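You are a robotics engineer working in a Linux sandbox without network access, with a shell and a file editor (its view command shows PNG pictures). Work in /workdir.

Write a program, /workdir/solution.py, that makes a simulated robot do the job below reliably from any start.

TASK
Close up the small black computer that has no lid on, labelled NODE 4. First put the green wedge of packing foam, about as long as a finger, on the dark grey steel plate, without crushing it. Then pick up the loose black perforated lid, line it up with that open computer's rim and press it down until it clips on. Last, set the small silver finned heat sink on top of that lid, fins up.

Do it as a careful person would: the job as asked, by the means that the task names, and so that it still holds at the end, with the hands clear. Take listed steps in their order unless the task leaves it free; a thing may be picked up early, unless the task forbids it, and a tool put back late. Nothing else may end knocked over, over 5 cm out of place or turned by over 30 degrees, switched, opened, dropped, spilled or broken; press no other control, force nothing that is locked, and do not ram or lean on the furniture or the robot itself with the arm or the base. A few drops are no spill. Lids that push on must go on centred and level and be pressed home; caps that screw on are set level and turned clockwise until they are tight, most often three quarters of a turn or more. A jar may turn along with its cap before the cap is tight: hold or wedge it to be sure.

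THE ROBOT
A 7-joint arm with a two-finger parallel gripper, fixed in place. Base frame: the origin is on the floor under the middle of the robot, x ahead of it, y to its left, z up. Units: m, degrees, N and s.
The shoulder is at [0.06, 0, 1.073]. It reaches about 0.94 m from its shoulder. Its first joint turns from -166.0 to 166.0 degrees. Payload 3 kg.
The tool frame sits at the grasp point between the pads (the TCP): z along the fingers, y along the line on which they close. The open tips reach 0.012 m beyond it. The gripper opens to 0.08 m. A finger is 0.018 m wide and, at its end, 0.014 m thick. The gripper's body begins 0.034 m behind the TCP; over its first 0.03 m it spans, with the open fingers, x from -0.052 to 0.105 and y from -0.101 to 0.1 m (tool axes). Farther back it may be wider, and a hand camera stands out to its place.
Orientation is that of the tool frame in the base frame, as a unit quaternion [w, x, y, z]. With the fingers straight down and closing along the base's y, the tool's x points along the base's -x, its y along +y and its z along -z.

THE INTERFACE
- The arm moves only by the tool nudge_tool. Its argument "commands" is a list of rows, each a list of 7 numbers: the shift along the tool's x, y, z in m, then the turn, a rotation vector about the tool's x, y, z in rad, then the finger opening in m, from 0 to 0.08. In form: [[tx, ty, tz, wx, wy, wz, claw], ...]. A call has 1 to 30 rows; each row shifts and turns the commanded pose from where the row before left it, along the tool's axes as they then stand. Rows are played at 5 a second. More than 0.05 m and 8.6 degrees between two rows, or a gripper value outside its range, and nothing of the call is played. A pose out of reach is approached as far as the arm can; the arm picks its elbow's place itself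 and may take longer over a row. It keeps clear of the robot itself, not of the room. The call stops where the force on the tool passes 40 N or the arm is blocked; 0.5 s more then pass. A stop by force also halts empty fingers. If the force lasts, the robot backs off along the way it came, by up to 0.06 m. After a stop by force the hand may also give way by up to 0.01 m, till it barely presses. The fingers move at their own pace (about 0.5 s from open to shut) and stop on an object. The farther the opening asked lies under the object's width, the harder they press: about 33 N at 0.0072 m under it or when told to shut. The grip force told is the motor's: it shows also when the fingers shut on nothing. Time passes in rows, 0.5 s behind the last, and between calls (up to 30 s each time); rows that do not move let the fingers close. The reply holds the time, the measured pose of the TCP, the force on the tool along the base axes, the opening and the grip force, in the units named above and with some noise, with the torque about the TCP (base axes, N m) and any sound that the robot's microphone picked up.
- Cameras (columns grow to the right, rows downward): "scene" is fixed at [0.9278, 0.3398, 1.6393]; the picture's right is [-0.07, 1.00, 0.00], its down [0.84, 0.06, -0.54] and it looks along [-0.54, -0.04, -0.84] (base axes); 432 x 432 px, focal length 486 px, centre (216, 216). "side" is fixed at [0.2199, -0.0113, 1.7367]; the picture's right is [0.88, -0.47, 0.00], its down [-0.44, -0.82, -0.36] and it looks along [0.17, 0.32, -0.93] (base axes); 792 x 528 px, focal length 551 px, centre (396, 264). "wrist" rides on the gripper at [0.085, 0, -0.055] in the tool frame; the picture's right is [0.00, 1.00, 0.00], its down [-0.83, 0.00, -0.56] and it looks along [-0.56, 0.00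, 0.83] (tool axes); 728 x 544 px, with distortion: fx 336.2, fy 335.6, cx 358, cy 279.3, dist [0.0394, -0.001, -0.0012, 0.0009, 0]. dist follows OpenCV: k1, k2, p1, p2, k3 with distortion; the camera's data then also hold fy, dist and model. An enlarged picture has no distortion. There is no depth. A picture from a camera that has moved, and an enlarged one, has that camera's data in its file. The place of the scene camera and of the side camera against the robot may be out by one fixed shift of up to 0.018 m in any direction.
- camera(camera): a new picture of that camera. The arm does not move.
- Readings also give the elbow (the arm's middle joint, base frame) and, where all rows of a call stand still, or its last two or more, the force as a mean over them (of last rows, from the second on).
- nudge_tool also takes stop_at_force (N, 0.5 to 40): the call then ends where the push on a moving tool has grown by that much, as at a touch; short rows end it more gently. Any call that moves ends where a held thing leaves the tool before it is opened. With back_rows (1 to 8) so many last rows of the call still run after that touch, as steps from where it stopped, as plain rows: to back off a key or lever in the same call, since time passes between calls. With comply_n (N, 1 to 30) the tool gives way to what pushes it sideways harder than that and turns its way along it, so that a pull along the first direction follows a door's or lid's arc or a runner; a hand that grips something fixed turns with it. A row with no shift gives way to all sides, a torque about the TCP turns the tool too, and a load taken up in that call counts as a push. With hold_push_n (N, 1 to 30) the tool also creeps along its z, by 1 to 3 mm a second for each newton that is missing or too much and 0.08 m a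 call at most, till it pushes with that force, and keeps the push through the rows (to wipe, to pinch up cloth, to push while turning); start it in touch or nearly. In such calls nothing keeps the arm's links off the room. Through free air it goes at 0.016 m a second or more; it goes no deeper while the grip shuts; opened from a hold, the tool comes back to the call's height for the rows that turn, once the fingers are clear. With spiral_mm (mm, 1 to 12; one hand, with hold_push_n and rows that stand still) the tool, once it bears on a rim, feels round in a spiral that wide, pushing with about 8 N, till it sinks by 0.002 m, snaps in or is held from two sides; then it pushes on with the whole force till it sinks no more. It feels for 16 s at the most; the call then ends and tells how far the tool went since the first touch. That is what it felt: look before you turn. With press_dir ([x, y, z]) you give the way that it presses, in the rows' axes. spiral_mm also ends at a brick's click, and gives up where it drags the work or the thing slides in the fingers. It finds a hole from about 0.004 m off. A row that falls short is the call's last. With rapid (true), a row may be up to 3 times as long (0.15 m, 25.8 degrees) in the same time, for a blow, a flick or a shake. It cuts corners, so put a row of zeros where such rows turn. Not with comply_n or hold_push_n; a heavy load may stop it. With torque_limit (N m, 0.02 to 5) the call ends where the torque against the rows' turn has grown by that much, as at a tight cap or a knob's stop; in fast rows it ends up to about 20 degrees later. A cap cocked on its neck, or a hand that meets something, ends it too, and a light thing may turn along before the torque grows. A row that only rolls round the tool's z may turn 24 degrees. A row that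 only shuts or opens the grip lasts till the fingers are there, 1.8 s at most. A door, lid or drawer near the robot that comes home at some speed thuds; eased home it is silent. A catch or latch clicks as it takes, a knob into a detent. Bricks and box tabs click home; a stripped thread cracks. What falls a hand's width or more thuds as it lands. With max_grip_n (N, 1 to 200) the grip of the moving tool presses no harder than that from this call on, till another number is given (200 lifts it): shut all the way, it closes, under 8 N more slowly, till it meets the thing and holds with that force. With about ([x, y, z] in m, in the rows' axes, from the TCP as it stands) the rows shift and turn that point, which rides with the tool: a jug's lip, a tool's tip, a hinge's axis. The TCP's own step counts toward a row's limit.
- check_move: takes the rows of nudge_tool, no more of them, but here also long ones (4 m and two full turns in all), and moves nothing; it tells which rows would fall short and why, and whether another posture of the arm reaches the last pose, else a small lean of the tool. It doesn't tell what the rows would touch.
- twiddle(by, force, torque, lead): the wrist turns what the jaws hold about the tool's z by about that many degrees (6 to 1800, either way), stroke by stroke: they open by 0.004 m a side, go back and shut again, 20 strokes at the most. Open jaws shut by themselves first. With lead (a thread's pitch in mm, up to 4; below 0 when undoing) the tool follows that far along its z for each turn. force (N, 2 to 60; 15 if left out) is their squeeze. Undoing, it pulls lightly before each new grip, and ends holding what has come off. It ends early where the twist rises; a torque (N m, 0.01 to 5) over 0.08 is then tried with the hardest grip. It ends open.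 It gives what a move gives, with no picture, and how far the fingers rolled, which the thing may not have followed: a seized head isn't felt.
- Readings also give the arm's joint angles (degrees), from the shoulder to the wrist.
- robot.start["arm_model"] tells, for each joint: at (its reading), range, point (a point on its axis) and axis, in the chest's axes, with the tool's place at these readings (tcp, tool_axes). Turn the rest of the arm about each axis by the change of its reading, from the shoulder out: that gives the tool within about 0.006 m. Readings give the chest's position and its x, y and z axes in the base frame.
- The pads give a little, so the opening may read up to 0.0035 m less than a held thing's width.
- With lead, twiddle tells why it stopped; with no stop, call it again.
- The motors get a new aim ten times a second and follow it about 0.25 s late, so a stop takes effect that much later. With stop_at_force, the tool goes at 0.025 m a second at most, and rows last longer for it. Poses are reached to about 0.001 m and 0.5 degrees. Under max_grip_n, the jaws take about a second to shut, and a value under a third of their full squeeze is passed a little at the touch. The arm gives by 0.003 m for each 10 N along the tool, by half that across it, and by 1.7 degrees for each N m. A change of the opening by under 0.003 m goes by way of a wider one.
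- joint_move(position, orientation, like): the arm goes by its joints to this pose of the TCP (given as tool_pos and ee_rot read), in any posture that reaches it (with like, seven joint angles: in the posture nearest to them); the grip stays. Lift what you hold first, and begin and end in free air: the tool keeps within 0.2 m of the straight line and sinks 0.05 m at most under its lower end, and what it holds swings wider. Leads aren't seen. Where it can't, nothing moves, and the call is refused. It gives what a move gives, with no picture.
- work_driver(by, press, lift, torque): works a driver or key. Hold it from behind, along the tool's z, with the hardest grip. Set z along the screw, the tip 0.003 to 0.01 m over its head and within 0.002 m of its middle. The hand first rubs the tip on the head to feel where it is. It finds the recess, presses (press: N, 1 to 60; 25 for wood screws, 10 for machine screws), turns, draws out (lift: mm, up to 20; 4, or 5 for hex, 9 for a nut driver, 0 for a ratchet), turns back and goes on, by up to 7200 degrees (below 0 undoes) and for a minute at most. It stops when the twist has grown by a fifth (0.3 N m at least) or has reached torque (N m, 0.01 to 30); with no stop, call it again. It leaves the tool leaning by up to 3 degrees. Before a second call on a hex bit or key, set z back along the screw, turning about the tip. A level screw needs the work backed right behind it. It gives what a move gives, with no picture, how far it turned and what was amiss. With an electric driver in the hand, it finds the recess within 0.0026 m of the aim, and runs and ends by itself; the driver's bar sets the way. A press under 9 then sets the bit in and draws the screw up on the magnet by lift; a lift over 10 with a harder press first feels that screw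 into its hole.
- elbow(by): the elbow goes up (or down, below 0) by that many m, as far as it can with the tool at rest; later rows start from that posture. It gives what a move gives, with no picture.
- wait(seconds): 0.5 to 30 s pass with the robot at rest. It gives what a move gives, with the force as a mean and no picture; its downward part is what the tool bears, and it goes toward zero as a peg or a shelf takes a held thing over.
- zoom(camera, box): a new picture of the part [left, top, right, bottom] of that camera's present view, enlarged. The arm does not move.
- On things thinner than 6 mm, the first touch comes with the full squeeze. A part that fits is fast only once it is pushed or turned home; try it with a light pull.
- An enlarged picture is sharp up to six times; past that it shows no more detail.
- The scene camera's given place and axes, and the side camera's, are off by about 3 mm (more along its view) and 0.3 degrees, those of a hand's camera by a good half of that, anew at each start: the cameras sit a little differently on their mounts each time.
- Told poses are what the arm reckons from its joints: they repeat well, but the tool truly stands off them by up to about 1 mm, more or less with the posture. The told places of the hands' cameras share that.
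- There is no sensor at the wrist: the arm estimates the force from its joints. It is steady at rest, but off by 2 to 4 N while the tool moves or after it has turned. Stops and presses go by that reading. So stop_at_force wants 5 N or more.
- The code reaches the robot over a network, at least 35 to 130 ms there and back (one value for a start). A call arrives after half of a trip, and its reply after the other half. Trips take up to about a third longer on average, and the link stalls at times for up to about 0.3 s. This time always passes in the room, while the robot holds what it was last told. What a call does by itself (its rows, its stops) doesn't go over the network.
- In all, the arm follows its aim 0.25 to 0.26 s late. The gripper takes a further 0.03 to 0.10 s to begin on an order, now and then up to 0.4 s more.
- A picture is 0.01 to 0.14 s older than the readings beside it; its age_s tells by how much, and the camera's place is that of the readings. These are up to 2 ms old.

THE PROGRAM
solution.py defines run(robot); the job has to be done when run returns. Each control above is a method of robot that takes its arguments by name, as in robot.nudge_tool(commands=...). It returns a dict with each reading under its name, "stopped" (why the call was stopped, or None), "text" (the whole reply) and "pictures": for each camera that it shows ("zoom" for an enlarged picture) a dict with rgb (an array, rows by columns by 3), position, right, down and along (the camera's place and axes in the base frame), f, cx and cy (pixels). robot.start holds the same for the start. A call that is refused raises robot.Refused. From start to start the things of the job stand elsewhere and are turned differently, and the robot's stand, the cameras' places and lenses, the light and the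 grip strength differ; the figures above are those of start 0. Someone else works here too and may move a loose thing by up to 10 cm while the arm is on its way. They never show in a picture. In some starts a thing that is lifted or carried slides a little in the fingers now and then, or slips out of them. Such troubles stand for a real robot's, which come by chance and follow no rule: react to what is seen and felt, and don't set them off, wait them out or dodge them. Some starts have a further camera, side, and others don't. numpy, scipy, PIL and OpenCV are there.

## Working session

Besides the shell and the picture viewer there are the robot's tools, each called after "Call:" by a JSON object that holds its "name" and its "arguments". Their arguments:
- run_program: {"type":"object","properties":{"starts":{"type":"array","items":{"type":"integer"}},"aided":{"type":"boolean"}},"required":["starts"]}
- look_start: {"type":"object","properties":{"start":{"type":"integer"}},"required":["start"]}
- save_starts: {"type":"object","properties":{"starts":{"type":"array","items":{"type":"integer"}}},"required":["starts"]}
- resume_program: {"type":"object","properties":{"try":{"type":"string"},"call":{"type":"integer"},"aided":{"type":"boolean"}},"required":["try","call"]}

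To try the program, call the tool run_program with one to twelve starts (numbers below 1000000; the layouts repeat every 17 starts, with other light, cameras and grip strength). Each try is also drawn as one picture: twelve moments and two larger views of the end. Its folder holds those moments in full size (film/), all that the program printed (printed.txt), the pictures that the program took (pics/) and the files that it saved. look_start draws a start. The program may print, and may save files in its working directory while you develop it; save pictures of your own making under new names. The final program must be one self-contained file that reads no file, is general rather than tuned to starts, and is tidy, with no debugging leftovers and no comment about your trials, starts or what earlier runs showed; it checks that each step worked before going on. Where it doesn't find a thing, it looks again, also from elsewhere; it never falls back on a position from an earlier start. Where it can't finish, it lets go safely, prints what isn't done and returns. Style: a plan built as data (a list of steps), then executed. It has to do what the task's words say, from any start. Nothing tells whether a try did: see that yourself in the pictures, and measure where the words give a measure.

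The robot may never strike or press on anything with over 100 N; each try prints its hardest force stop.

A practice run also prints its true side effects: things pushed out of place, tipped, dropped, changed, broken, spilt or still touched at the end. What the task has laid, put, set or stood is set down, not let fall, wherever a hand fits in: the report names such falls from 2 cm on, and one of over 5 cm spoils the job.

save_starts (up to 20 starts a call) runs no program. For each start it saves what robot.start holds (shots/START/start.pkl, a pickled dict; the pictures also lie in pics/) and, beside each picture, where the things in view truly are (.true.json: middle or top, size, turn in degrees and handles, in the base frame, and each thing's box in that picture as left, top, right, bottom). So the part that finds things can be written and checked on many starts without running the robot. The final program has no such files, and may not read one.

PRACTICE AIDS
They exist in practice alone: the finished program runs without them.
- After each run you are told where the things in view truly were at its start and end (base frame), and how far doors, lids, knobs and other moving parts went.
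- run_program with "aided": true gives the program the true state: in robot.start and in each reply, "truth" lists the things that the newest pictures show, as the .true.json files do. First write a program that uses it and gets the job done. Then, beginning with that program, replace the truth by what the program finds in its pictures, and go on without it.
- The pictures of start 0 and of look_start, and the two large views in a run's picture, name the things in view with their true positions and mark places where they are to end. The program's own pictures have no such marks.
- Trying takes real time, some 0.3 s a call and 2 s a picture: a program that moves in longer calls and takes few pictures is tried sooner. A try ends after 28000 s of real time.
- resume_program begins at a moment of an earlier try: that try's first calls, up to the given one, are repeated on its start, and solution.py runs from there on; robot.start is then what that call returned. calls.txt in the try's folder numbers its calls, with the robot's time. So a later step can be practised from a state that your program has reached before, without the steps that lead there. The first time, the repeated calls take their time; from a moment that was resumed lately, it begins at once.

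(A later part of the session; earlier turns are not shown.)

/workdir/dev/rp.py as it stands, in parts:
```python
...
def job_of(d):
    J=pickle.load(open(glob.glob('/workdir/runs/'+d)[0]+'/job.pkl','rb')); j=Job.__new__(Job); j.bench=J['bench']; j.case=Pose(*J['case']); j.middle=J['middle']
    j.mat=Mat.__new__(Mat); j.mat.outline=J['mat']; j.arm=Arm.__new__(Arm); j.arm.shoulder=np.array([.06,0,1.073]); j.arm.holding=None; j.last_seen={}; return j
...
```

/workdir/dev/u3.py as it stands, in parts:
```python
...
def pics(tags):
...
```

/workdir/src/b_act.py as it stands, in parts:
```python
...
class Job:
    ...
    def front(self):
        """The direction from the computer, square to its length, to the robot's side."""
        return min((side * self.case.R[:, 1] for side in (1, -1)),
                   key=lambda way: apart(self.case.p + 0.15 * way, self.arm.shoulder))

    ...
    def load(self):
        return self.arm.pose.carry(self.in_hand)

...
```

```bash
cd /workdir && sed -n 500,990p src/b_act.py
```

```text
        juts_out = apart(on_rim.p, squared.p) > 0.015
        fits = []
        for seed, doubt, credit in [(leaning, LOOSE, 0.0)] + ([(on_rim, STANDING, 0.15)] if juts_out else []):
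            share, pose = refine(views, LID.shape, seed, doubt, (14, 8, 4, 3))
            score = np.mean([likeness(view, LID, pose.p[None], pose.R[None], 0.002) for view in views])
            fits.append((min(score, share) + credit, pose))
        score, pose = best(fits)
        return pose if score > 0.52 else None

    def leaning_lid(self, distance, slope):
        """The lid that far in front of the computer, sloping down to whatever is under its front edge."""
        way = self.front()
        axes, middle = turn(slope * np.cross(UP, way)), self.case.p + distance * way
        to_edge = axes @ way * LID.shape.width / 2 * (slope > 0)
        return Pose(at_height(middle, self.ground(middle + to_edge) + 0.002 - to_edge[2]), axes @ self.case.R)

    def looks_open(self, view):
        return search([view], CASE, [self.case], 0.002, 0.0, yaw=1, count=60)[0] > CASE.enough

    def measure_sink(self, view, guess):
        levels = self.levels() if self.mat.gap(guess.p) < 0.1 else [self.bench]
        score, pose = best(spot_sink(view, at_height(guess.p, level + SINK.shape.height / 2), 0.13)
                           for level in levels)
        return pose if score > SINK.enough else None

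    # ---- holding things

    @property
    def load(self):
        return self.arm.pose.carry(self.in_hand)

    def look(self):
        """A view from the wrist, with the load blanked out."""
        view = self.arm.look()
        if self.arm.holding:
            vertices = self.arm.holding.shape.vertices
            view.hide(self.load.place(vertices + 0.001 * np.sign(vertices)))
        return view

    def take(self, thing, pose):
        """Note that the closed fingers hold the thing, which is at pose."""
        self.arm.holding, self.arm.held_width = thing, self.arm.width
        self.in_hand = self.arm.pose.inverse().carry(pose)

    def lift(self):
        self.arm.line(raised(self.arm.pose, max(0.0, self.cruise(self.arm.pose.p) - self.arm.pose.p[2])), 0.01)

    def set_down(self, hand):
        """Lower the load until it touches or the hand is at that pose, let go and draw back."""
        thing, self.arm.holding = self.arm.holding, None
        self.arm.feel_down(hand)
        self.last_seen[thing.name] = self.load
        self.arm.release(self.arm.width + 0.022)
        self.back_off(0.065)

    # ---- getting one's bearings

    def measure_bench(self):
        """Its height follows from two wrist pictures taken a little apart."""
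        arm, scene = self.arm, View(self.robot.start["pictures"]["scene"])
        heights = arm.shoulder[2] - np.arange(0.15, 0.45, 0.004)
        self.middle = scene.aim(np.median(heights))
        bearing, z = arm.bearing(self.middle), max(arm.pose.p[2], arm.shoulder[2] - 0.07)
        radius = np.clip(apart(self.middle, arm.shoulder), 0.45, 0.6)
        views = []
        for aside in (-9, 9):
            arm.swing(arm.hand(arm.around(bearing + aside, radius, z), bearing), lambda _: z)
            views.append(arm.bare_look())
        arm.find_lens(views)
        z, agreement = surface_height(views, arm.around(bearing, radius + 0.03, 0), heights)
        if agreement < 0.3:
            raise Setback("the bench top cannot be made out")
        self.bench = z

    def measure_case(self):
        for wide, guess in self.leads(CASE):
            point = at_height(guess.p, self.bench + 0.15)
            self.travel(min((self.arm.hand(point, guess.yaw + half) for half in (0, 180)), key=self.arm.strain))
            view = self.arm.look()
            score, case = search([view], CASE, [guess], 0.02, 0.012, count=500)
            if score < CASE.enough:
                continue
            self.arm.cast += green_cast(view, case)
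            beyond = grid(np.array([CASE.shape.length / 2 + 0.03, 0, -CASE.shape.height / 2]), 0.012, 0.004)
            ahead, behind = ((greenness(view.colours(case.place(beyond * (end, 1, 1)))) > 0.02).sum()
                             for end in (1, -1))
            if ahead > behind:
                case = Pose(case.p, turn(180 * UP) @ case.R)
            views = []
            for height in (0.11, 0.075):
                self.arm.swing(self.arm.hand(case.p + height * UP, case.yaw), lambda _: self.bench)
                views.append(self.arm.look())
            _, case = search(views, CASE, [case], 0.004, 0.004, yaw=3)
            share, case = refine(views, CASE.shape, case, LEVEL)
            if share > 0.4:
                self.case = case
                if self.mat is None:
                    self.mat = Mat(wide, guess, case.p)
                    self.mat.trim(views[0], case, self.front())
                return
        raise Missing(CASE)

    # ---- the foam wedge

    def spot_plate(self):
        """Know roughly where it is, so as not to search for it with the wedge in hand."""
        for _, guess in self.leads(PLATE):
            self.last_seen[PLATE.name] = guess
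            return
        raise Missing(PLATE)

    def level_under(self, wedge):
        if self.over_case(wedge.p, 0.02) and wedge.p[2] > self.rim - 0.006:
            return self.rim
        return self.mat_top if wedge.p[2] > self.mat_top + 0.002 else self.bench

    def wedge_grasp(self, wedge):
        """Across the wedge's thick part. The fingers dip into the computer only where they cannot
        catch its wall between them."""
        hand = self.best_hand(wedge.p + 0.008 * UP, wedge.yaw + np.array([0, 180]), FOAM_OPENING)
        level, clearance = self.level_under(wedge), self.wedge_clearance
        if level < self.rim:
            clearance = -0.002
        elif not self.over_case(self.fingertips(hand, FOAM_OPENING - 2 * FINGER[1]), 0.0).all():
            clearance = max(clearance, 0.001)
        return self.with_tips_at(level + clearance, hand, FOAM_OPENING)

    def pick_wedge(self):
        arm = self.arm
        self.last_seen.setdefault(WEDGE.name, self.case)
        wedge, hand = self.close_in(WEDGE, self.measure_wedge, self.wedge_grasp)
        on_case = self.level_under(wedge) == self.rim
        if not on_case and self.crowding(hand, FOAM_OPENING):
            self.draw_wedge_clear(wedge)
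            raise Setback("the foam wedge lay where the fingers could not get round it")
        arm.release(FOAM_OPENING)
        if arm.feel_down(hand):
            self.back_off(0.002 if on_case else 0.001)
        arm.grip(FOAM_SQUEEZE)
        if not 0.008 < arm.width < 0.032:
            self.wedge_clearance = max(self.wedge_clearance - 0.0025, -0.008)
            raise Setback("the fingers missed the foam wedge")
        self.wedge_clearance = min(self.wedge_clearance, 0.0015)
        self.take(WEDGE, wedge)
        self.lift()

    def draw_wedge_clear(self, wedge):
        """Wipe it toward the open bench with the fingertips pressed lightly on its top. If it lies
        on its side, they press on its outer half only, so that it can roll over."""
        arm, way = self.arm, self.front()
        point, height, distance = wedge.p, WEDGE.shape.height, 0.11 - self.mat.gap(wedge.p)
        if wedge.tilt > 45:
            across = unit(np.cross(UP, wedge.R[:, 0]))
            way = across * np.sign(across @ way)
            point = wedge.place((-0.006, 0, 0)) + way * FINGER[0] / 2
            height, distance = WEDGE.shape.width, 0.035
        hand = arm.hand(at_height(point, max(arm.pose.p[2], self.rim + 0.02)), heading(-way))
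        self.travel(hand)
        arm.release(0.004)
        if arm.feel_down(self.with_tips_at(self.level_under(wedge) + height - FOAM_DENT, hand, 0.004)):
            arm.line(raised(arm.pose, -FOAM_DENT), 0.001, stop_at_force=12)
        arm.line(Pose(arm.pose.p + distance * way, hand.R), 0.004, stop_at_force=12)
        self.last_seen[WEDGE.name] = Pose(arm.pose.p, wedge.R)
        self.back_off(0.02)

    def lay_wedge(self):
        arm = self.arm
        if self.mat.gap(arm.pose.p) < 0:
            self.pass_porch(arm.pose.R)
        plate = self.find(PLATE, self.measure_plate)
        hand = arm.hand(plate.p + FINGERTIP * UP, arm.pose.yaw + 180)
        if hand.tilt > 2:
            hand = self.best_hand(hand.p, arm.bearing(plate.p) + np.array([0, 180]), FOAM_OPENING)
        overhang = max(self.in_hand.p[2] + WEDGE.shape.height / 2 - FINGERTIP - 0.004, 0.002)
        hand = self.with_tips_at(self.bench + PLATE.shape.height + overhang, hand, FOAM_OPENING)
        self.travel(raised(hand, 0.014))
        self.set_down(hand)

    def check_wedge(self):
        """It must lie wholly on the plate. If a fall has turned it over, it is rolled back."""
        self.arm.release(WIDE_OPEN)
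        for _ in range(8):
            view = self.look()
            wedge = self.measure_wedge(view, self.last_seen[WEDGE.name])
            plate = self.measure_plate(view, self.last_seen[PLATE.name])
            if not (wedge and plate):
                raise Setback("the foam wedge is not to be seen on the plate")
            if not PLATE.shape.covers(plate.inverse().place(wedge.place(WEDGE.shape.vertices))).all():
                raise Setback("the foam wedge is not wholly on the plate")
            wedge = self.wedge_at_rest([view], wedge)
            if wedge.R[2, 2] < 0.5:
                self.travel(self.best_hand(self.arm.pose.p, wedge.yaw + np.array([90, -90]), WIDE_OPEN))
                wedge = self.wedge_at_rest([view, self.look()], wedge)
            self.last_seen[WEDGE.name] = wedge
            if wedge.R[2, 2] > 0.5:
                return
            self.roll_wedge(wedge, plate)
        print("The foam wedge is on the plate, but may not be the same way up as it was.")

    def wedge_at_rest(self, views, wedge):
        """The wedge on the plate, lying on that one of its four faces which suits the views best."""
        top = self.bench + PLATE.shape.height
        heights = (WEDGE.shape.height, WEDGE.shape.width) * 2
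        seeds = [Pose(at_height(wedge.p, top + height / 2), turn((90 * quarters, 0, 0)))
                 for quarters, height in enumerate(heights)]
        return best(search(views, WEDGE, [seed], 0.008, 0.001, count=400) for seed in seeds)[1]

    def roll_wedge(self, wedge, plate):
        """Roll it a quarter turn about its length, by one fingertip pressed lightly on its top."""
        way = np.cross(UP, wedge.R[:, 0])
        if way @ (-wedge.R[:, 2] if wedge.tilt > 45 else plate.p - wedge.p) < 0:
            way = -way
        corners = wedge.place(WEDGE.shape.vertices)
        width, height = np.ptp(corners @ way), np.ptp(corners[:, 2])
        hinge = wedge.place((-0.006, 0, 0)) + (width * way - height * UP) / 2
        spoke = (height - FOAM_DENT) * UP - 0.36 * height * way
        tips = hinge + turn(np.outer(np.linspace(0, 75, 16), np.cross(UP, way))) @ spoke
        points = np.r_[tips, [tips[-1] + 0.015 * way]] - WIDE_OPEN / 2 * way + FINGERTIP * UP
        hand = self.best_hand(points[0], wedge.yaw + np.array([0, 180]), WIDE_OPEN)
        self.travel(raised(hand, 0.012))
        self.arm.go(raised(hand, 0.008), 0.001)
        self.arm.line(hand, 0.002, stop_at_force=12)
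        self.arm.follow(points, np.array([hand.R] * len(points)), 0.002, stop_at_force=12)
        self.back_off(0.055)

    # ---- the lid

    def lid_grasp(self, lid):
        point = lid.p + (FINGERTIP - LID.shape.height / 2) * UP
        return self.best_hand(point, lid.yaw + np.array([0, 180]), WIDE_OPEN)

    def look_for_fallen_lid(self):
        """Its pose if it was lost near the computer and lies there, from two sides."""
        if LID.name not in self.last_seen or apart(self.last_seen[LID.name].p, self.case.p) > 0.2:
            return None
        self.arm.opening, views = WIDE_OPEN, []
        for way in (-self.front(), self.case.R[:, 0]):
            self.travel(self.arm.hand(self.case.p + 0.03 * self.front() + 0.1 * UP, heading(way)))
            views.append(self.look())
        return self.measure_fallen_lid(views)

    def pick_lid(self):
        arm = self.arm
        lid = self.look_for_fallen_lid()
        if lid:
            hand = self.lid_grasp(lid)
            self.travel(Pose(at_height(hand.p, self.rim + 0.04), hand.R))
        else:
            lid, hand = self.close_in(LID, self.measure_lid, self.lid_grasp)
        if self.over_case(lid.p, 0.003):
            if arm.feel_down(raised(hand, -0.001 * min(self.lid_misses, 2))):
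                raise Setback("the fingers do not come down beside the lid")
        elif lid.tilt > 4 or lid.p[2] > self.bench + 0.01 or self.crowding(hand, WIDE_OPEN):
            self.draw_lid_clear(lid)
            raise Setback("the lid lay where the fingers could not get round it")
        elif not arm.feel_down(raised(hand, -0.006)) or arm.pose.p[2] > hand.p[2] + 0.006:
            raise Setback("the fingers do not come down beside the lid")
        arm.grip()
        if arm.snapped:
            raise Setback("the lid snapped in as the fingers took it")
        if abs(arm.width - LID.shape.width) > 0.005:
            self.lid_misses += 1
            raise Setback("the fingers missed the lid")
        self.take(LID, arm.pose.carry(Pose((FINGERTIP - LID.shape.height / 2) * UP, fingers_down(0).T)))
        self.lift()
        self.check_lid_held()

    def draw_lid_clear(self, lid):
        """Draw the lid toward the open bench: if it leans, with the fingertips behind it, and if
        it lies flat, with the fingertips on top."""
        arm, way = self.arm, self.front()
        top = lid.place(LID.shape.vertices)[:, 2].max()
        behind = LID.shape.width / 2 * np.cos(np.radians(lid.tilt)) + 0.015 if lid.tilt > 12 else 0.0
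        if top < self.rim + 0.005:
            behind = min(behind, (lid.p - self.case.p) @ way - CASE.shape.width / 2 - 0.013)
        hand = arm.hand(at_height(lid.p - behind * way, arm.pose.p[2]), heading(-way))
        self.travel(hand)
        arm.release(0.02)
        floor = max(self.ground(self.fingertips(hand, 0.02)).max() + 0.0015, top - 0.012)
        on_top = arm.feel_down(Pose(at_height(hand.p, floor + FINGERTIP - (0 if behind > 0 else 0.004)), hand.R))
        if on_top and arm.pose.p[2] - FINGERTIP > self.rim - 0.003:
            raise Setback("the lid is not felt where it was seen")
        distance = 0.05 if behind > 0 else max(0.05, 0.115 - self.mat.gap(lid.p))
        goal = Pose(arm.pose.p + distance * way, hand.R)
        if on_top:
            arm.line(goal, distance / 28, hold_push_n=6)
            arm.push(2, 2)
        else:
            arm.line(goal, 0.004, stop_at_force=8)
        self.back_off(0.02)

    def check_lid_held(self):
        """Measure how the lid sits in the fingers now."""
        view = self.arm.look()
        view.hide(self.case.place(np.minimum(CASE.shape.vertices[:4] * (0.93, 0.93, 1), (0, 1, 1))))
        share, lid = 0, None
        for pitch in (0, 12, -12, 24, -24):
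            for slide in (0, 0.009, -0.009, 0.018, -0.018):
                if share < 0.85:
                    seed = self.in_hand.carry(Pose(np.array([slide, 0, 0]), turn((0, pitch, 0))))
                    fit = refine([view], LID.shape, self.arm.pose.carry(seed), PINCHED, (24, 12, 6, 3))
                    share, lid = best([(share, lid), fit])
        if share < 0.5:
            raise Setback("the lid cannot be made out in the fingers")
        self.take(LID, lid)

    def seat(self):
        """The hand that puts the held lid squarely on the rim."""
        lid = Pose(at_height(self.case.p, self.rim + LID.shape.height / 2), self.case.R)
        return lid.carry(self.in_hand.inverse())

    def seat_lid(self):
        """Line it up with the rim, press it in and let go."""
        arm = self.arm
        if not self.over_case(arm.pose.p):
            self.pass_porch(self.seat().R)
        self.travel(raised(self.seat(), 0.024))
        self.check_lid_held()
        share, case = refine([self.look()], CASE.shape, self.case, STANDING, (12, 6, 3))
        if share < 0.5:
            self.put_aside()
            self.measure_case()
            raise Setback("the open computer was not where it had been")
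        self.case = case
        arm.go(raised(self.seat(), 0.007), 0.0008)
        arm.holding = None
        arm.feel_down(raised(self.seat(), -0.005))
        if arm.press(CLIP_FORCE) < 0.0006 and not arm.snapped:
            arm.holding = LID
            raise Setback("the lid did not go into the rim")
        self.last_seen[LID.name] = self.load
        self.back_off(0.0008)
        arm.release(WIDE_OPEN)
        self.back_off(0.018)

    def press_lid_home(self):
        """A lid can stay short of its clips while the fingers hold it, so press on its top."""
        arm = self.arm
        hand = Pose(at_height(self.case.p, self.rim + LID_DEPTH + FINGERTIP), arm.pose.R)
        arm.release(LID.shape.width / 2)
        if arm.feel_down(raised(hand, -0.005)):
            arm.press(CLIP_FORCE)
        self.back_off(0.05)
        arm.release(WIDE_OPEN)
        if not arm.snapped:
            raise Setback("the lid did not snap in")

    def measure_closed_case(self, view):
        expected = raised(self.case, LID.shape.height / 2)
        score, found = search([view], CLOSED, [expected], 0.03, 0.0, yaw=10)
        share, box = best(refine([view], CLOSED.shape, seed, STANDING) for seed in (expected, found))
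        if score < CLOSED.enough or share < 0.65:
            raise Setback("the computer is not to be seen with its lid flush")
        self.case = Pose(at_height(box.p, self.case.p[2]), box.R)

    def check_lid(self):
        """The computer must now be a plain black box that shows nothing of its green board."""
        self.travel(self.arm.hand(self.case.p + 0.075 * UP, self.case.yaw))
        view = self.look()
        self.measure_closed_case(view)
        if self.looks_open(view):
            raise Setback("the computer is still open")

    # ---- the heat sink

    def sink_grasp(self, sink):
        """On the flat outer fins, unless the other way round gives more room or more level fingers.
        Where there is room for neither, the fingers close along the edge of the mat."""
        def cost(hand):
            askew = abs(np.sin(np.radians(2 * (hand.yaw - sink.yaw))))
            return self.crowding(hand, SINK_OPENING) + max(abs(hand.R[2, 1]), 2 * askew, 0.08)

        tips = sink.p[2] - SINK.shape.height / 2 + 0.0025
        choices = sink.yaw + np.array([0, 180]), sink.yaw + np.array([90, 270]), [heading(-self.front())]
        hands = [self.best_hand(at_height(sink.p, tips + FINGERTIP), yaws, SINK_OPENING) for yaws in choices]
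        return self.with_tips_at(tips, min(hands, key=cost), SINK_OPENING)

    def pick_sink(self):
        arm = self.arm
        sink, hand = self.close_in(SINK, self.measure_sink, self.sink_grasp)
        arm.release(SINK_OPENING)
        arm.feel_down(hand)
        if arm.pose.p[2] > hand.p[2] + 0.005:
            raise Setback("the fingers do not come down beside the heat sink")
        arm.grip()
        if not 0.8 < arm.width / SINK.shape.width < 1.45:
            raise Setback("the fingers missed the heat sink")
        self.take(SINK, sink)
        self.lift()

    def perch(self):
        """The hand that stands the held heat sink on the middle of the lid."""
        point = at_height(self.case.p, self.rim + LID_DEPTH + SINK.shape.height / 2)
        hand = self.arm.hand(point, self.case.yaw)
        return Pose(hand.place(-self.in_hand.p), hand.R)

    def set_sink_down(self):
        if not self.over_case(self.arm.pose.p):
            self.pass_porch(self.perch().R)
        self.travel(raised(self.perch(), 0.019))
        self.measure_closed_case(self.look())
        self.arm.go(raised(self.perch(), 0.008))
        self.set_down(raised(self.perch(), -0.006))

    def check_sink(self):
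        sink = self.measure_sink(self.look(), self.case)
        if not (sink and sink.p[2] > self.rim and self.over_case(sink.place(SINK.shape.vertices)).all()):
            raise Setback("the heat sink does not stand on the lid with its fins up")

    # ---- setbacks and ending

    def recover(self):
        """Take stock after a setback: keep what is still held, and get the hand clear."""
        arm, thing = self.arm, self.arm.holding
        way_back = arm.came_from.p - arm.pose.p
        if thing and not arm.still_holds():
            overrun = unit(way_back) * min(np.linalg.norm(way_back), 0.08)
            self.last_seen[thing.name] = Pose(self.load.p + overrun, self.load.R)
        if not arm.holding or (thing is LID and arm.snapped):
            arm.release(arm.width + 0.015)
        if self.bench is not None:
            self.lift()

    def put_aside(self):
        """Set the load, if there is one, on the open bench."""
        if self.arm.holding:
            self.pass_porch(self.arm.pose.R)
            self.set_down(Pose(self.porch() + (FINGERTIP - 0.003) * UP, self.arm.pose.R))

    def withdraw(self):
        if self.case is not None:
            self.travel(Pose(self.porch() + 0.22 * UP, self.arm.pose.R))


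# ---------------------------------------------------------------------------------- the plan

# fetch takes the step's thing into the hand; it is left out of a new try while the thing is held.
# patience is how much the step's setbacks may cost before the job is given up.
# achieved tells whether the step's aim was reached in spite of a setback.
Step = namedtuple("Step", "what fetch actions patience achieved", defaults=[lambda job: False])

PLAN = [
    Step("measure the bench", None, [Job.measure_bench], 3),
    Step("find the open computer", None, [Job.measure_case], 8),
    Step("find the steel plate", None, [Job.spot_plate], 8),
    Step("put the foam wedge on the steel plate", Job.pick_wedge, [Job.lay_wedge, Job.check_wedge], 28),
    Step("clip the lid onto the open computer", Job.pick_lid, [Job.seat_lid, Job.press_lid_home], 20,
         achieved=lambda job: job.arm.snapped),
    Step("see that the lid is on", None, [Job.check_lid], 3),
    Step("set the heat sink on the lid, fins up", Job.pick_sink, [Job.set_sink_down, Job.check_sink], 20),
    Step("take the hand away", None, [Job.withdraw], 2),
]
GIVE_UP = Step("let go and take the hand away", None, [Job.put_aside, Job.withdraw], 3)


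def carry_out(job, step):
    """Run a step, over again after each setback; True once it went through."""
    spent = 0
    while spent < step.patience:
        try:
            if spent or step is GIVE_UP:
                job.recover()
                if step.achieved(job):
                    return True
            if step.fetch and not job.arm.holding:
                step.fetch(job)
            for action in step.actions:
                action(job)
            return True
        except (Setback, job.robot.Refused, *UNUSABLE_PICTURE) as setback:
            print(f"Setback while trying to {step.what}: {setback}")
            spent += getattr(setback, "cost", 1)
    return False


def run(robot):
    job = Job(robot)
    for number, step in enumerate(PLAN):
        if not carry_out(job, step):
            carry_out(job, GIVE_UP)
            print("Not done: " + "; ".join(left.what for left in PLAN[number:]) + ".")
            return
    print("Done: the wedge is on the plate, the lid is clipped on and the heat sink stands on it.")
```

```bash
cd /workdir && cat src/z_dev.py dev/rp.py dev/mw.py dev/sab_all.py /tmp/o.py dev/ed.py dev/lg dev/res.py; ls runs | tail -30
```

```text
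# ======================= DEV HARNESS (not part of the final program) =======================
import json as _json, time as _time, traceback as _tb, functools as _ft
np.set_printoptions(precision=4, suppress=True, linewidth=220)
_LOG = open("log.txt", "w"); _PICS = []; _S = {}; _J = {}
def _log(*x): print(*x, file=_LOG, flush=True)
def _fmt(x):
    if isinstance(x, Pose): return "Pose(%s yaw %.1f tilt %.1f)" % (x.p, x.yaw, x.tilt)
    if isinstance(x, Thing): return x.name
    if isinstance(x, (tuple, list)): return "[" + ", ".join(_fmt(y) for y in x[:4]) + "]"
    if isinstance(x, (float, np.floating)): return "%.4f" % x
    if isinstance(x, (View, Job, Arm, Prism)) or callable(x): return "."
    return str(x)
_N = {'W': 'foam wedge', 'L': 'black computer lid', 'C': 'studded computer', 'H': 'heat sink', 'P': 'steel plate'}
def _truth(r):
    ch = []
    for k in 'WCLHP':
        c = [t for t in r.get('truth') or [] if t['name'] == _N[k]]
        if k == 'L' and c: c = [t for t in c if not (abs(t['centre'][2] - 0.831) < 0.002 and 0.15 < np.linalg.norm(np.array(t['centre'][:2]) - _S['C'][:2]) < 0.22)]
        if k == 'C' and c: c = [t for t in c if np.linalg.norm(np.array(t['centre'][:2]) - _S.get('C', _S['W'])[:2]) < 0.13]
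        if not c: continue
        t = c[0]; v = np.array([*t['centre'], t['yaw'], t['tilt']])
        if k not in _S or np.abs(v - _S[k]).max() > 1e-4: ch.append(f"{k}={v.tolist()}")
        _S[k] = v
    return ch
class _Robot:
    def __init__(s, r): s.r = r; s.start = dict(r.start); s.Refused = r.Refused; s.n = 0; _log('start', *_truth(r.start))
    def __getattr__(s, name):
        def f(**k):
            r = getattr(s.r, name)(**k); s.n += 1
            if name in ('camera', 'zoom'):
                ch = _truth(r); a = _J['job'].arm
                _log('  #%d' % s.n, name, k, *ch)
                _PICS.append(dict(n=s.n, tag=[f.name for f in _tb.extract_stack() if f.name in Job.__dict__], p=a.pose.p.tolist(), R=a.pose.R.tolist(), w=a.width, lens=a.lens_shift.tolist(), cast=float(a.cast), hold=a.holding and a.holding.name, case=_J['job'].case and [x.tolist() for x in _J['job'].case], S={k: v.tolist() for k, v in _S.items()}))
                _json.dump(_PICS, open('pics.json', 'w'))
            else:
                o = {a: b for a, b in k.items() if a != 'commands'}
                _log('  #%d' % s.n, r['clock'], name[:5], len(k.get('commands', [])), o or '', r['tool_pos'], 'F', r['wrist_force'], 'w', r['width'], r['gripper_force'], 'q', [round(x) for x in r['joint angles']], (r['stopped'] or '')[-45:], r.get('heard') or '', 'OOR' if 'out of reach' in r['text'] else '', *_truth(r))
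                _J['clock'] = r['clock']
            return r
        return f
def _wrap(fn, name):
    @_ft.wraps(fn)
    def g(*a, **k):
        t = _time.process_time(); _J['d'] = _J.get('d', 0) + (name in ('spot', 'spot_sink'))
        try: r = fn(*a, **k)
        finally: _J['d'] -= name in ('spot', 'spot_sink')
        if not _J['d']: _log(name, *[x.name for x in a if isinstance(x, Thing)], '->', _fmt(r), 't%.1f' % (_time.process_time() - t))
        return r
    return g
for _n in ('search', 'spot', 'refine', 'spot_sink', 'surface_height'): globals()[_n] = _wrap(globals()[_n], _n)
_init = Job.__init__
def _i(s, r): _init(s, r); _J['job'] = s
Job.__init__ = _i
def _act(fn):
    def g(job):
        _log('==', fn.__name__)
        try: fn(job)
        except Exception as e: _log('!!', repr(e)); raise
    return g
PLAN = [s._replace(fetch=s.fetch and _act(s.fetch), actions=[_act(a) for a in s.actions]) for s in PLAN]
Job.recover = _act(Job.recover)
for _n in ('measure_wedge', 'measure_lid', 'measure_sink', 'measure_fallen_lid'): setattr(Job, _n, _wrap(getattr(Job, _n), _n))
_run = run
def run(robot):
    r = _Robot(robot); _J['robot'] = r
    if 'dev_setup' in globals(): dev_setup(r)
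    _run(r)
    j = _J['job']; a = j.arm
    import pickle; pickle.dump(dict(bench=j.bench, case=j.case and tuple(j.case), mat=j.mat and j.mat.outline, middle=j.middle), open('job.pkl', 'wb'))
    print('clock', _J['clock'], 'calls', r.n, 'bench %.4f' % j.bench, 'lens', a.lens_shift * 1000)
    b = a.bearing(a.pose.p)
    a.line(Pose(a.around(b, 0.45, 1.1), turn((b + 120) * UP) @ turn((0, -30, 0)) @ np.diag([-1., 1, -1])), 0.04); robot.camera(camera='wrist')
import sys,time,pickle,json,glob,os,types; sys.path[:0]=['/workdir/dev']
exec(compile(open('/workdir/src/a_see.py').read()+open('/workdir/src/b_act.py').read(),'sol','exec'))
from util import load
from PIL import Image
np.set_printoptions(precision=2,suppress=True,linewidth=200)
def replay(d,want=lambda p:True):
    d=glob.glob('/workdir/runs/'+d)[0]; P=json.load(open(d+'/pics.json'))
    F=[f for f in sorted(glob.glob(d+'/pics/*.png'),key=lambda f:(int(os.path.basename(f).split('_')[0]),f)) if not os.path.basename(f).startswith('000')]
    F=F[len(F)-len(P)-1:]
    for p,f in zip(P,F):
        p['file']=f; p['tool']=tool=Pose(np.array(p['p']),np.array(p['R'])); p['S']={k:np.array(x) for k,x in p['S'].items()}; p['cam']=f.split('_')[-1][:-4]; p['run']=os.path.basename(d)
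        if not want(p): continue
        v=View(load(f),tool.R@p['lens'] if p['cam']=='wrist' else 0).balance(p.get('cast',0) if p['cam']=='wrist' else 0)
        if p['cam']=='wrist':
            for s in (1,-1): v.hide(tool.place([[x*hx,s*(p['w']/2+y),z] for x in (1,-1) for hx,ys,z in ((0.0105,(-0.001,0.015),0.0135),(0.012,(-0.001,0.03),-0.036)) for y in ys]))
        yield p,v
def job_of(d):
    J=pickle.load(open(glob.glob('/workdir/runs/'+d)[0]+'/job.pkl','rb')); j=Job.__new__(Job); j.bench=J['bench']; j.case=Pose(*J['case']); j.middle=J['middle']
    j.mat=Mat.__new__(Mat); j.mat.outline=J['mat']; j.arm=Arm.__new__(Arm); j.arm.shoulder=np.array([.06,0,1.073]); j.arm.holding=None; j.last_seen={}; return j
def draw(v,p,items,c=None,size=(480,360),gamma=0.8):
    im=(255*(load(p['file'])['rgb']/255.)**gamma).astype(np.uint8)
    for th,q in items:
        if q is None: continue
        V=q.place(th.shape.vertices); n=len(V)//2
        for W,col in ((V[n:],(0,128,255)),(V[:n],(255,0,0))): cv2.polylines(im,[np.round(v.pixels(W)*8).astype(np.int32)],True,col,1,cv2.LINE_AA,3)
    if c is None: im=cv2.resize(im,size,interpolation=cv2.INTER_AREA)
    else: im=cv2.getRectSubPix(im,size,tuple(v.pixels(c)))
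    cv2.putText(im,'%s #%d'%(p['run'],p['n']),(3,12),0,0.45,(0,255,255)); return im
def sheet(tiles,n,f='a'):
    tiles=tiles+[tiles[0]*0]*(-len(tiles)%n); Image.fromarray(np.vstack([np.hstack(tiles[i:i+n]) for i in range(0,len(tiles),n)])).save('/workdir/pics/%s.png'%f)
def job_trim(r):
    j=job_of(r); d='/workdir/runs/'+r; P=json.load(open(d+'/pics.json')); j.case=Pose(*map(np.array,[p for p in P if p.get('case')][0]['case'])); way=j.front()
    b=np.maximum((j.mat.outline-j.case.p[:2])@way[:2]-0.076,0); j.mat.outline=cv2.convexHull(np.float32(j.mat.outline-np.outer(b,way[:2])))[:,0]; return j
from rp import *
import rp,warnings; warnings.simplefilter('ignore')
def one(r):
    j=job_trim(r); out=[]; seen={}; c0=None
    for p,v in replay(r,lambda p:p['cam']=='wrist' and 'pick_wedge' in p['tag']):
        W=p['S']['W']; C=p['S']['C']; c0=C if c0 is None else c0
        if apart(C[:3],c0[:3])>0.004: continue
        key=(tuple(np.round(W[:3]*200)),round(p['tool'].yaw/20),round(p['tool'].p[2]*40))
        if key in seen: continue
        seen[key]=1; sc=[]; b0=rp.best
        def b(e): x=b0(e); sc.append(x[0]); return x
        rp.best=b; q=j.measure_wedge(v,Pose(p['tool'].p,np.eye(3))); rp.best=b0
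        out.append((r,p['n'],(W[:3]-j.case.p)@j.front()*1000,W[2],W[4],sc[-1] if sc else 0,1000*apart(q.p,W[:3]) if q else -1,1000*(q.p[2]-W[2]) if q else 0))
    return out
if __name__=='__main__':
    from multiprocessing import Pool
    runs=[os.path.basename(d) for a in sys.argv[1:] for d in sorted(glob.glob('/workdir/runs/'+a))]
    with Pool(2) as P: R=sum(P.map(one,runs),[])
    good=[x for x in R if 0<=x[6]<12]
    print(len(good),'of',len(R),'good; score pct',np.percentile([x[5] for x in good],[0,10,50]).round(2),'err',np.percentile([x[6] for x in good],[50,90]).round(1))
    for x in R:
        if x not in good: print('%s #%d y%.0f z%.3f t%.0f score %.2f err %.0f dz %.0f'%x)
# staged drops between porch and case; STAGE = {'L': n, 'H': n, 'W': n}, RANGE = {'L': (lo, hi) mm}
def dev_setup(r): _J['rng']=np.random.default_rng(int(r.start['pictures']['scene']['rgb'].sum())%99991+SEED)
def _rel(job,k):
    l=job.case.inverse().place(_S[k][:3]); return '(x%.0f y%.0f z%.3f yaw%.0f tilt%.0f)'%(l[0]*1000,(_S[k][:3]-job.case.p)@job.front()*1000,_S[k][2],(_S[k][3]-job.case.yaw+90)%180-90,_S[k][4])
def _stage(k,goal):
    def f(job):
        if STAGE.get(k,0)<=0: return
        STAGE[k]-=1; g=_J['rng']; a=job.arm; way=job.front(); s=goal(job); th=a.holding
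        lo,hi=RANGE[k][g.integers(len(RANGE[k]))]
        y,x,yaw=g.uniform(lo,hi),g.normal()*5,g.normal()*(25 if k=="H" else 6)
        p=s.p+(y*way+x*job.case.R[:,0])/1000; p=at_height(p,job.cruise(p)); R=turn(yaw*UP)@s.R@turn((0,g.normal()*4,0))
        if job.mat.gap(a.pose.p)>0.05: job.pass_porch(s.R)
        job.travel(Pose(p,R)); a.holding=None; w=a.width; a.opening=min(w+0.012,0.08); a.play([np.zeros(6)]*2); a.opening=0.0
        a.line(Pose(p+0.02*way*(1 if k=='W' else -1),R)); a.holding=th
        print('DROP',k,round(y),'#',_J['robot'].n,_rel(job,k)); raise Setback('-')
    return f
_G={'lay_wedge':_stage('W',lambda j:Pose(j.case.p,j.arm.pose.R)),'seat_lid':_stage('L',Job.seat),'set_sink_down':_stage('H',Job.perch)}
PLAN=[s._replace(actions=[g]+s.actions) if g else s for s,g in zip(PLAN,[None]*3+[_G['lay_wedge'],_G['seat_lid'],None,_G['set_sink_down'],None])]
PLAN=[s._replace(patience=s.patience+4*bool(s.fetch)) for s in PLAN]
_dl=Job.draw_lid_clear
def _dl2(job,lid): _dl(job,lid); print('  drawn to',_rel(job,'L')); raise Setback('-')
Job.draw_lid_clear=_dl2
SEED=2; STAGE={'L':2,'H':2,'W':1}; RANGE={'L':[(5,45),(45,115)],'H':[(56,62),(97,130)],'W':[(0,110)]}
class F:
    def __init__(s,f): s.f='/workdir/src/'+f; s.s=open(s.f).read()
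    def r(s,a,b):
        assert s.s.count(a)==1,(s.s.count(a),a); s.s=s.s.replace(a,b); return s
    def between(s,a,b,new):
        assert s.s.count(a)==1,(s.s.count(a),a); i=s.s.index(a); j=s.s.index(b,i+1); s.s=s.s[:i]+new+s.s[j:]; return s
    def save(s): open(s.f,'w').write(s.s)
#!/bin/bash
# dev/lg run from to  : compact log lines
grep -v -e "camera {'camera': 'wrist'}$" -e '^spot ' /workdir/runs/$1/log.txt | awk '/^search foam/{l=$0;n++;next} {if(n==1)print l; n=0; print}' | sed -e 's/ q \[[^]]*\]//; s/Pose//; s/ t[0-9.]*$//; s/nudge //; s/{.stop_at_force.: 6}/S6/; s/l; the commanded pose is now the measured one/LEFT/; s/ the row.s line, as far along as the tool got/TOUCH/; s/camera {.camera.: //; s/, /,/g; s/  */ /g' | cut -c1-170 | sed -n "${2:-1},${3:-\$}p"
"""python3 dev/res.py RUN call first_step [extra.py...] : build solution.py for resume_program"""
import sys,json,pickle,subprocess,glob,numpy as np
run,call,step=sys.argv[1],int(sys.argv[2]),int(sys.argv[3]); d='/workdir/runs/'+run
J=pickle.load(open(d+'/job.pkl','rb')); P=[p for p in json.load(open(d+'/pics.json')) if p['n']<=call][-1]
side=bool(glob.glob(d+'/pics/*side.png'))
open('/tmp/res.py','w').write(f'''
def dev_setup(r):
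    r.start["arm_model"]={{"point":[[0.06,0,0]]}}
    r.start["pictures"]={{c: r.r.camera(camera=c)["pictures"][c] for c in {['scene','wrist']+['side']*side}}}
_i0=Job.__init__
def _i1(s,r):
    _i0(s,r); s.bench={J['bench']}; s.case=Pose(np.array({J['case'][0].tolist()}),np.array({J['case'][1].tolist()})); s.middle=np.array({J['middle'].tolist()})
    s.mat=Mat.__new__(Mat); s.mat.outline=np.array({J['mat'].tolist()}); s.arm.lens_shift=np.array({P['lens']}); s.arm.cast={P['cast']}
    _P={P['S'].get('P')}
    if _P: s.last_seen[PLATE.name]=Pose(np.array(_P[:3]),turn(_P[3]*UP))
    s.arm.opening=min(s.arm.width,0.08)
    _w=s.front()[:2]; s.mat.outline=cv2.convexHull(np.float32(s.mat.outline-np.outer(np.maximum((s.mat.outline-s.case.p[:2])@_w-0.076,0),_w)))[:,0]
    if 'dev_job' in globals(): dev_job(s)
Job.__init__=_i1
_S.update({{k:np.array(v) for k,v in {P['S']}.items()}})
PLAN=PLAN[{step}:]
''')
subprocess.run(['/workdir/build.sh','/tmp/res.py']+sys.argv[4:])
046_start405
046_start406
047_start411
047_start412
047_start413
047_start414
047_start415
047_start416
048_start414
049_start414
050_start414
051_start414
052_start501
052_start502
052_start503
052_start504
052_start505
052_start506
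052_start507
052_start508
052_start509
052_start510
052_start511
052_start512
053_start421
053_start422
053_start423
053_start424
053_start425
053_start426
```

```bash
cd /workdir/dev && cat > /tmp/m.py <<'E'
from rp import *
for d in sorted(glob.glob('/workdir/runs/0[3-5]*')):
    if not os.path.exists(d+'/job.pkl'): continue
    r=os.path.basename(d)
    try: j=job_of(r)
    except Exception as e: continue
    if j.mat.outline is None: continue
    o=j.mat.outline-j.case.p[:2]; x=o@j.case.R[:2,0]; y=o@j.front()[:2]
    print(r[:3]+'_'+r[9:],'x %.0f..%.0f y %.0f..%.0f'%(x.min()*1000,x.max()*1000,y.min()*1000,y.max()*1000),end=' | ')
E
python3 - < /tmp/m.py; ls; ls ../runs/053_start425/pics | head -20
```

```text
030_16 x -184..224 y -172..77 | 031_16 x -184..224 y -172..77 | 032_16 x -184..224 y -172..77 | 033_16 x -184..224 y -171..77 | 035_103 x -126..162 y -86..80 | 035_106 x -171..342 y -254..76 | 035_107 x -195..348 y -254..94 | 040_103 x -126..162 y -87..79 | 042_103 x -126..162 y -87..78 | 043_201 x -160..124 y -195..80 | 043_202 x -166..240 y -256..102 | 043_203 x -153..212 y -133..79 | 043_204 x -128..207 y -120..80 | 043_205 x -352..209 y -201..95 | 043_206 x -187..344 y -257..78 | 043_207 x -175..214 y -263..79 | 043_208 x -185..343 y -262..80 | 043_209 x -180..265 y -262..80 | 043_210 x -157..329 y -98..81 | 043_211 x -132..235 y -116..79 | 043_212 x -128..170 y -82..79 | 044_212 x -128..171 y -81..80 | 044_213 x -169..343 y -247..98 | 044_214 x -150..349 y -197..93 | 044_215 x -150..67 y -159..79 | 044_216 x -148..301 y -121..80 | 044_217 x -140..157 y -132..79 | 044_229 x -164..277 y -144..81 | 044_301 x -130..338 y -117..81 | 044_302 x -192..345 y -199..92 | 044_303 x -181..243 y -206..83 | 044_304 x -179..341 y -254..81 | 044_305 x -200..341 y -190..88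 | 045_212 x -128..170 y -81..80 | 045_213 x -169..343 y -251..97 | 045_230 x -165..337 y -236..77 | 045_246 x -179..327 y -98..101 | 046_401 x -129..287 y -166..79 | 046_402 x -194..346 y -203..81 | 046_403 x -171..343 y -204..80 | 046_404 x -158..328 y -225..102 | 046_405 x -179..346 y -199..84 | 046_406 x -175..214 y -181..80 | 047_411 x -175..257 y -274..102 | 047_412 x -155..308 y -185..79 | 047_413 x -191..342 y -246..80 | 047_414 x -143..279 y -155..87 | 047_415 x -164..334 y -113..80 | 047_416 x -147..257 y -119..93 | 048_414 x -143..279 y -155..87 | 049_414 x -143..279 y -155..76 | 050_414 x -143..279 y -155..76 | 051_414 x -143..279 y -155..76 | 052_501 x -183..342 y -217..78 | 052_502 x -142..358 y -218..77 | 052_503 x -164..344 y -224..75 | 052_504 x -157..192 y -227..78 | 052_505 x -148..340 y -224..79 | 052_506 x -156..304 y -146..77 | 052_507 x -184..345 y -210..77 | 052_508 x -175..145 y -122..77 | 052_509 x -166..358 y -217..79 | 052_510 x -139..348 y -219..78 | 052_511 x -176..265 y -203..77 | 052_512 x -126..133 y -91..77 | 053_421 x -129..282 y -166..78 | 053_422 x -201..344 y -202..76 | 053_423 x -160..162 y -107..78 | 053_424 x -167..306 y -182..77 | 053_425 x -131..182 y -85..76 | 053_426 x -198..350 y -173..78 | aided1.py
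aided2.py
cal.pkl
core.py
e1.py
e2.py
e3.py
ed.py
fit_models.py
fl.py
gs.py
lg
lib0.py
mw.py
probe.py
probe_head.py
res.py
rp.py
sab_all.py
sab_lid.py
sab_true.py
sab_wedge.py
show.py
slips.py
solution_034.py
src_034
sum.py
t1.py
t2.py
t3.py
tol.py
u1.py
u2.py
u3.py
u4.py
u5.py
u6.py
u7.py
u8.py
u9.py
util.py
v1.py
v2.py
v3.py
v4.py
w1.py
zs.py
000_scene.json
000_scene.png
000_side.json
000_side.png
000_wrist.json
000_wrist.png
002_wrist.json
002_wrist.png
004_wrist.json
004_wrist.png
005_scene.json
005_scene.png
007_wrist.json
007_wrist.png
010_wrist.json
010_wrist.png
012_wrist.json
012_wrist.png
013_scene.json
013_scene.png
```

View /workdir/runs/053_start425/pics/000_scene.png

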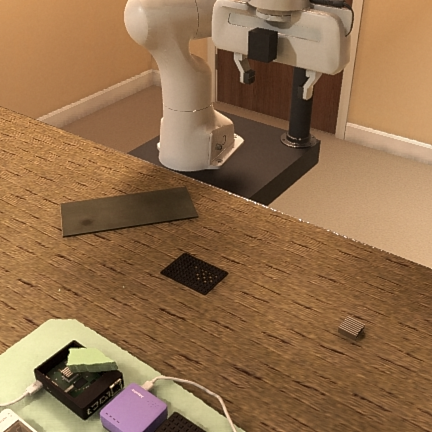

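```bash
cd /workdir/dev; cat > /tmp/m.py <<'E'
from rp import *
seen=set()
for d in sorted(glob.glob('/workdir/runs/0[45]*')):
    if not os.path.exists(d+'/job.pkl'): continue
    r=os.path.basename(d); s=int(r[9:])%17
    if s in seen or r[:3] in ('040','042'): continue
    j=job_of(r); P=json.load(open(d+'/pics.json')); S=P[5]['S']
    if len(S)<5: continue
    seen.add(s); out=[]
    for k in 'LHP':
        o=np.array(S[k][:3])-j.case.p; out.append('%s x%.0f y%.0f'%(k,o@j.case.R[:,0]*1000,o@j.front()*1000))
    o=j.arm.shoulder-j.case.p
    print(s,r,*out,'plate yaw %.0f'%((S['P'][3]-j.case.yaw+90)%180-90),'shoulder x%.0f y%.0f'%(o@j.case.R[:,0]*1000,o@j.front()*1000))
E
python3 - < /tmp/m.py
```

```text
14 043_start201 L x-47 y280 H x-139 y279 P x-322 y206 plate yaw 3 shoulder x-365 y634
15 043_start202 L x-35 y279 H x46 y132 P x-342 y238 plate yaw -68 shoulder x-341 y644
16 043_start203 L x-46 y278 H x103 y417 P x-345 y323 plate yaw -90 shoulder x-114 y763
0 043_start204 L x-46 y280 H x217 y324 P x-263 y341 plate yaw -37 shoulder x-364 y635
1 043_start205 L x48 y279 H x14 y168 P x327 y312 plate yaw -84 shoulder x365 y634
2 043_start206 L x-39 y278 H x-134 y256 P x-391 y390 plate yaw 44 shoulder x-350 y690
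3 043_start207 L x-47 y280 H x109 y223 P x-454 y73 plate yaw -13 shoulder x-366 y686
4 043_start208 L x-48 y279 H x275 y148 P x-407 y188 plate yaw 18 shoulder x-113 y765
5 043_start209 L x-46 y280 H x229 y386 P x-475 y263 plate yaw -41 shoulder x-166 y745
6 043_start210 L x-47 y280 H x197 y138 P x-227 y367 plate yaw 33 shoulder x-365 y635
7 043_start211 L x-44 y280 H x24 y395 P x-332 y391 plate yaw -24 shoulder x123 y768
8 043_start212 L x-47 y279 H x-103 y160 P x-254 y439 plate yaw -84 shoulder x-357 y695
9 044_start213 L x-45 y280 H x313 y275 P x-244 y305 plate yaw 28 shoulder x-372 y703
10 044_start214 L x-47 y280 H x319 y333 P x-300 y274 plate yaw -77 shoulder x-314 y638
11 044_start215 L x-46 y279 H x-111 y219 P x-393 y113 plate yaw 24 shoulder x-354 y696
12 044_start216 L x-45 y279 H x125 y283 P x-209 y362 plate yaw 26 shoulder x223 y771
13 044_start217 L x-47 y278 H x241 y280 P x-308 y384 plate yaw 52 shoulder x-369 y682
```

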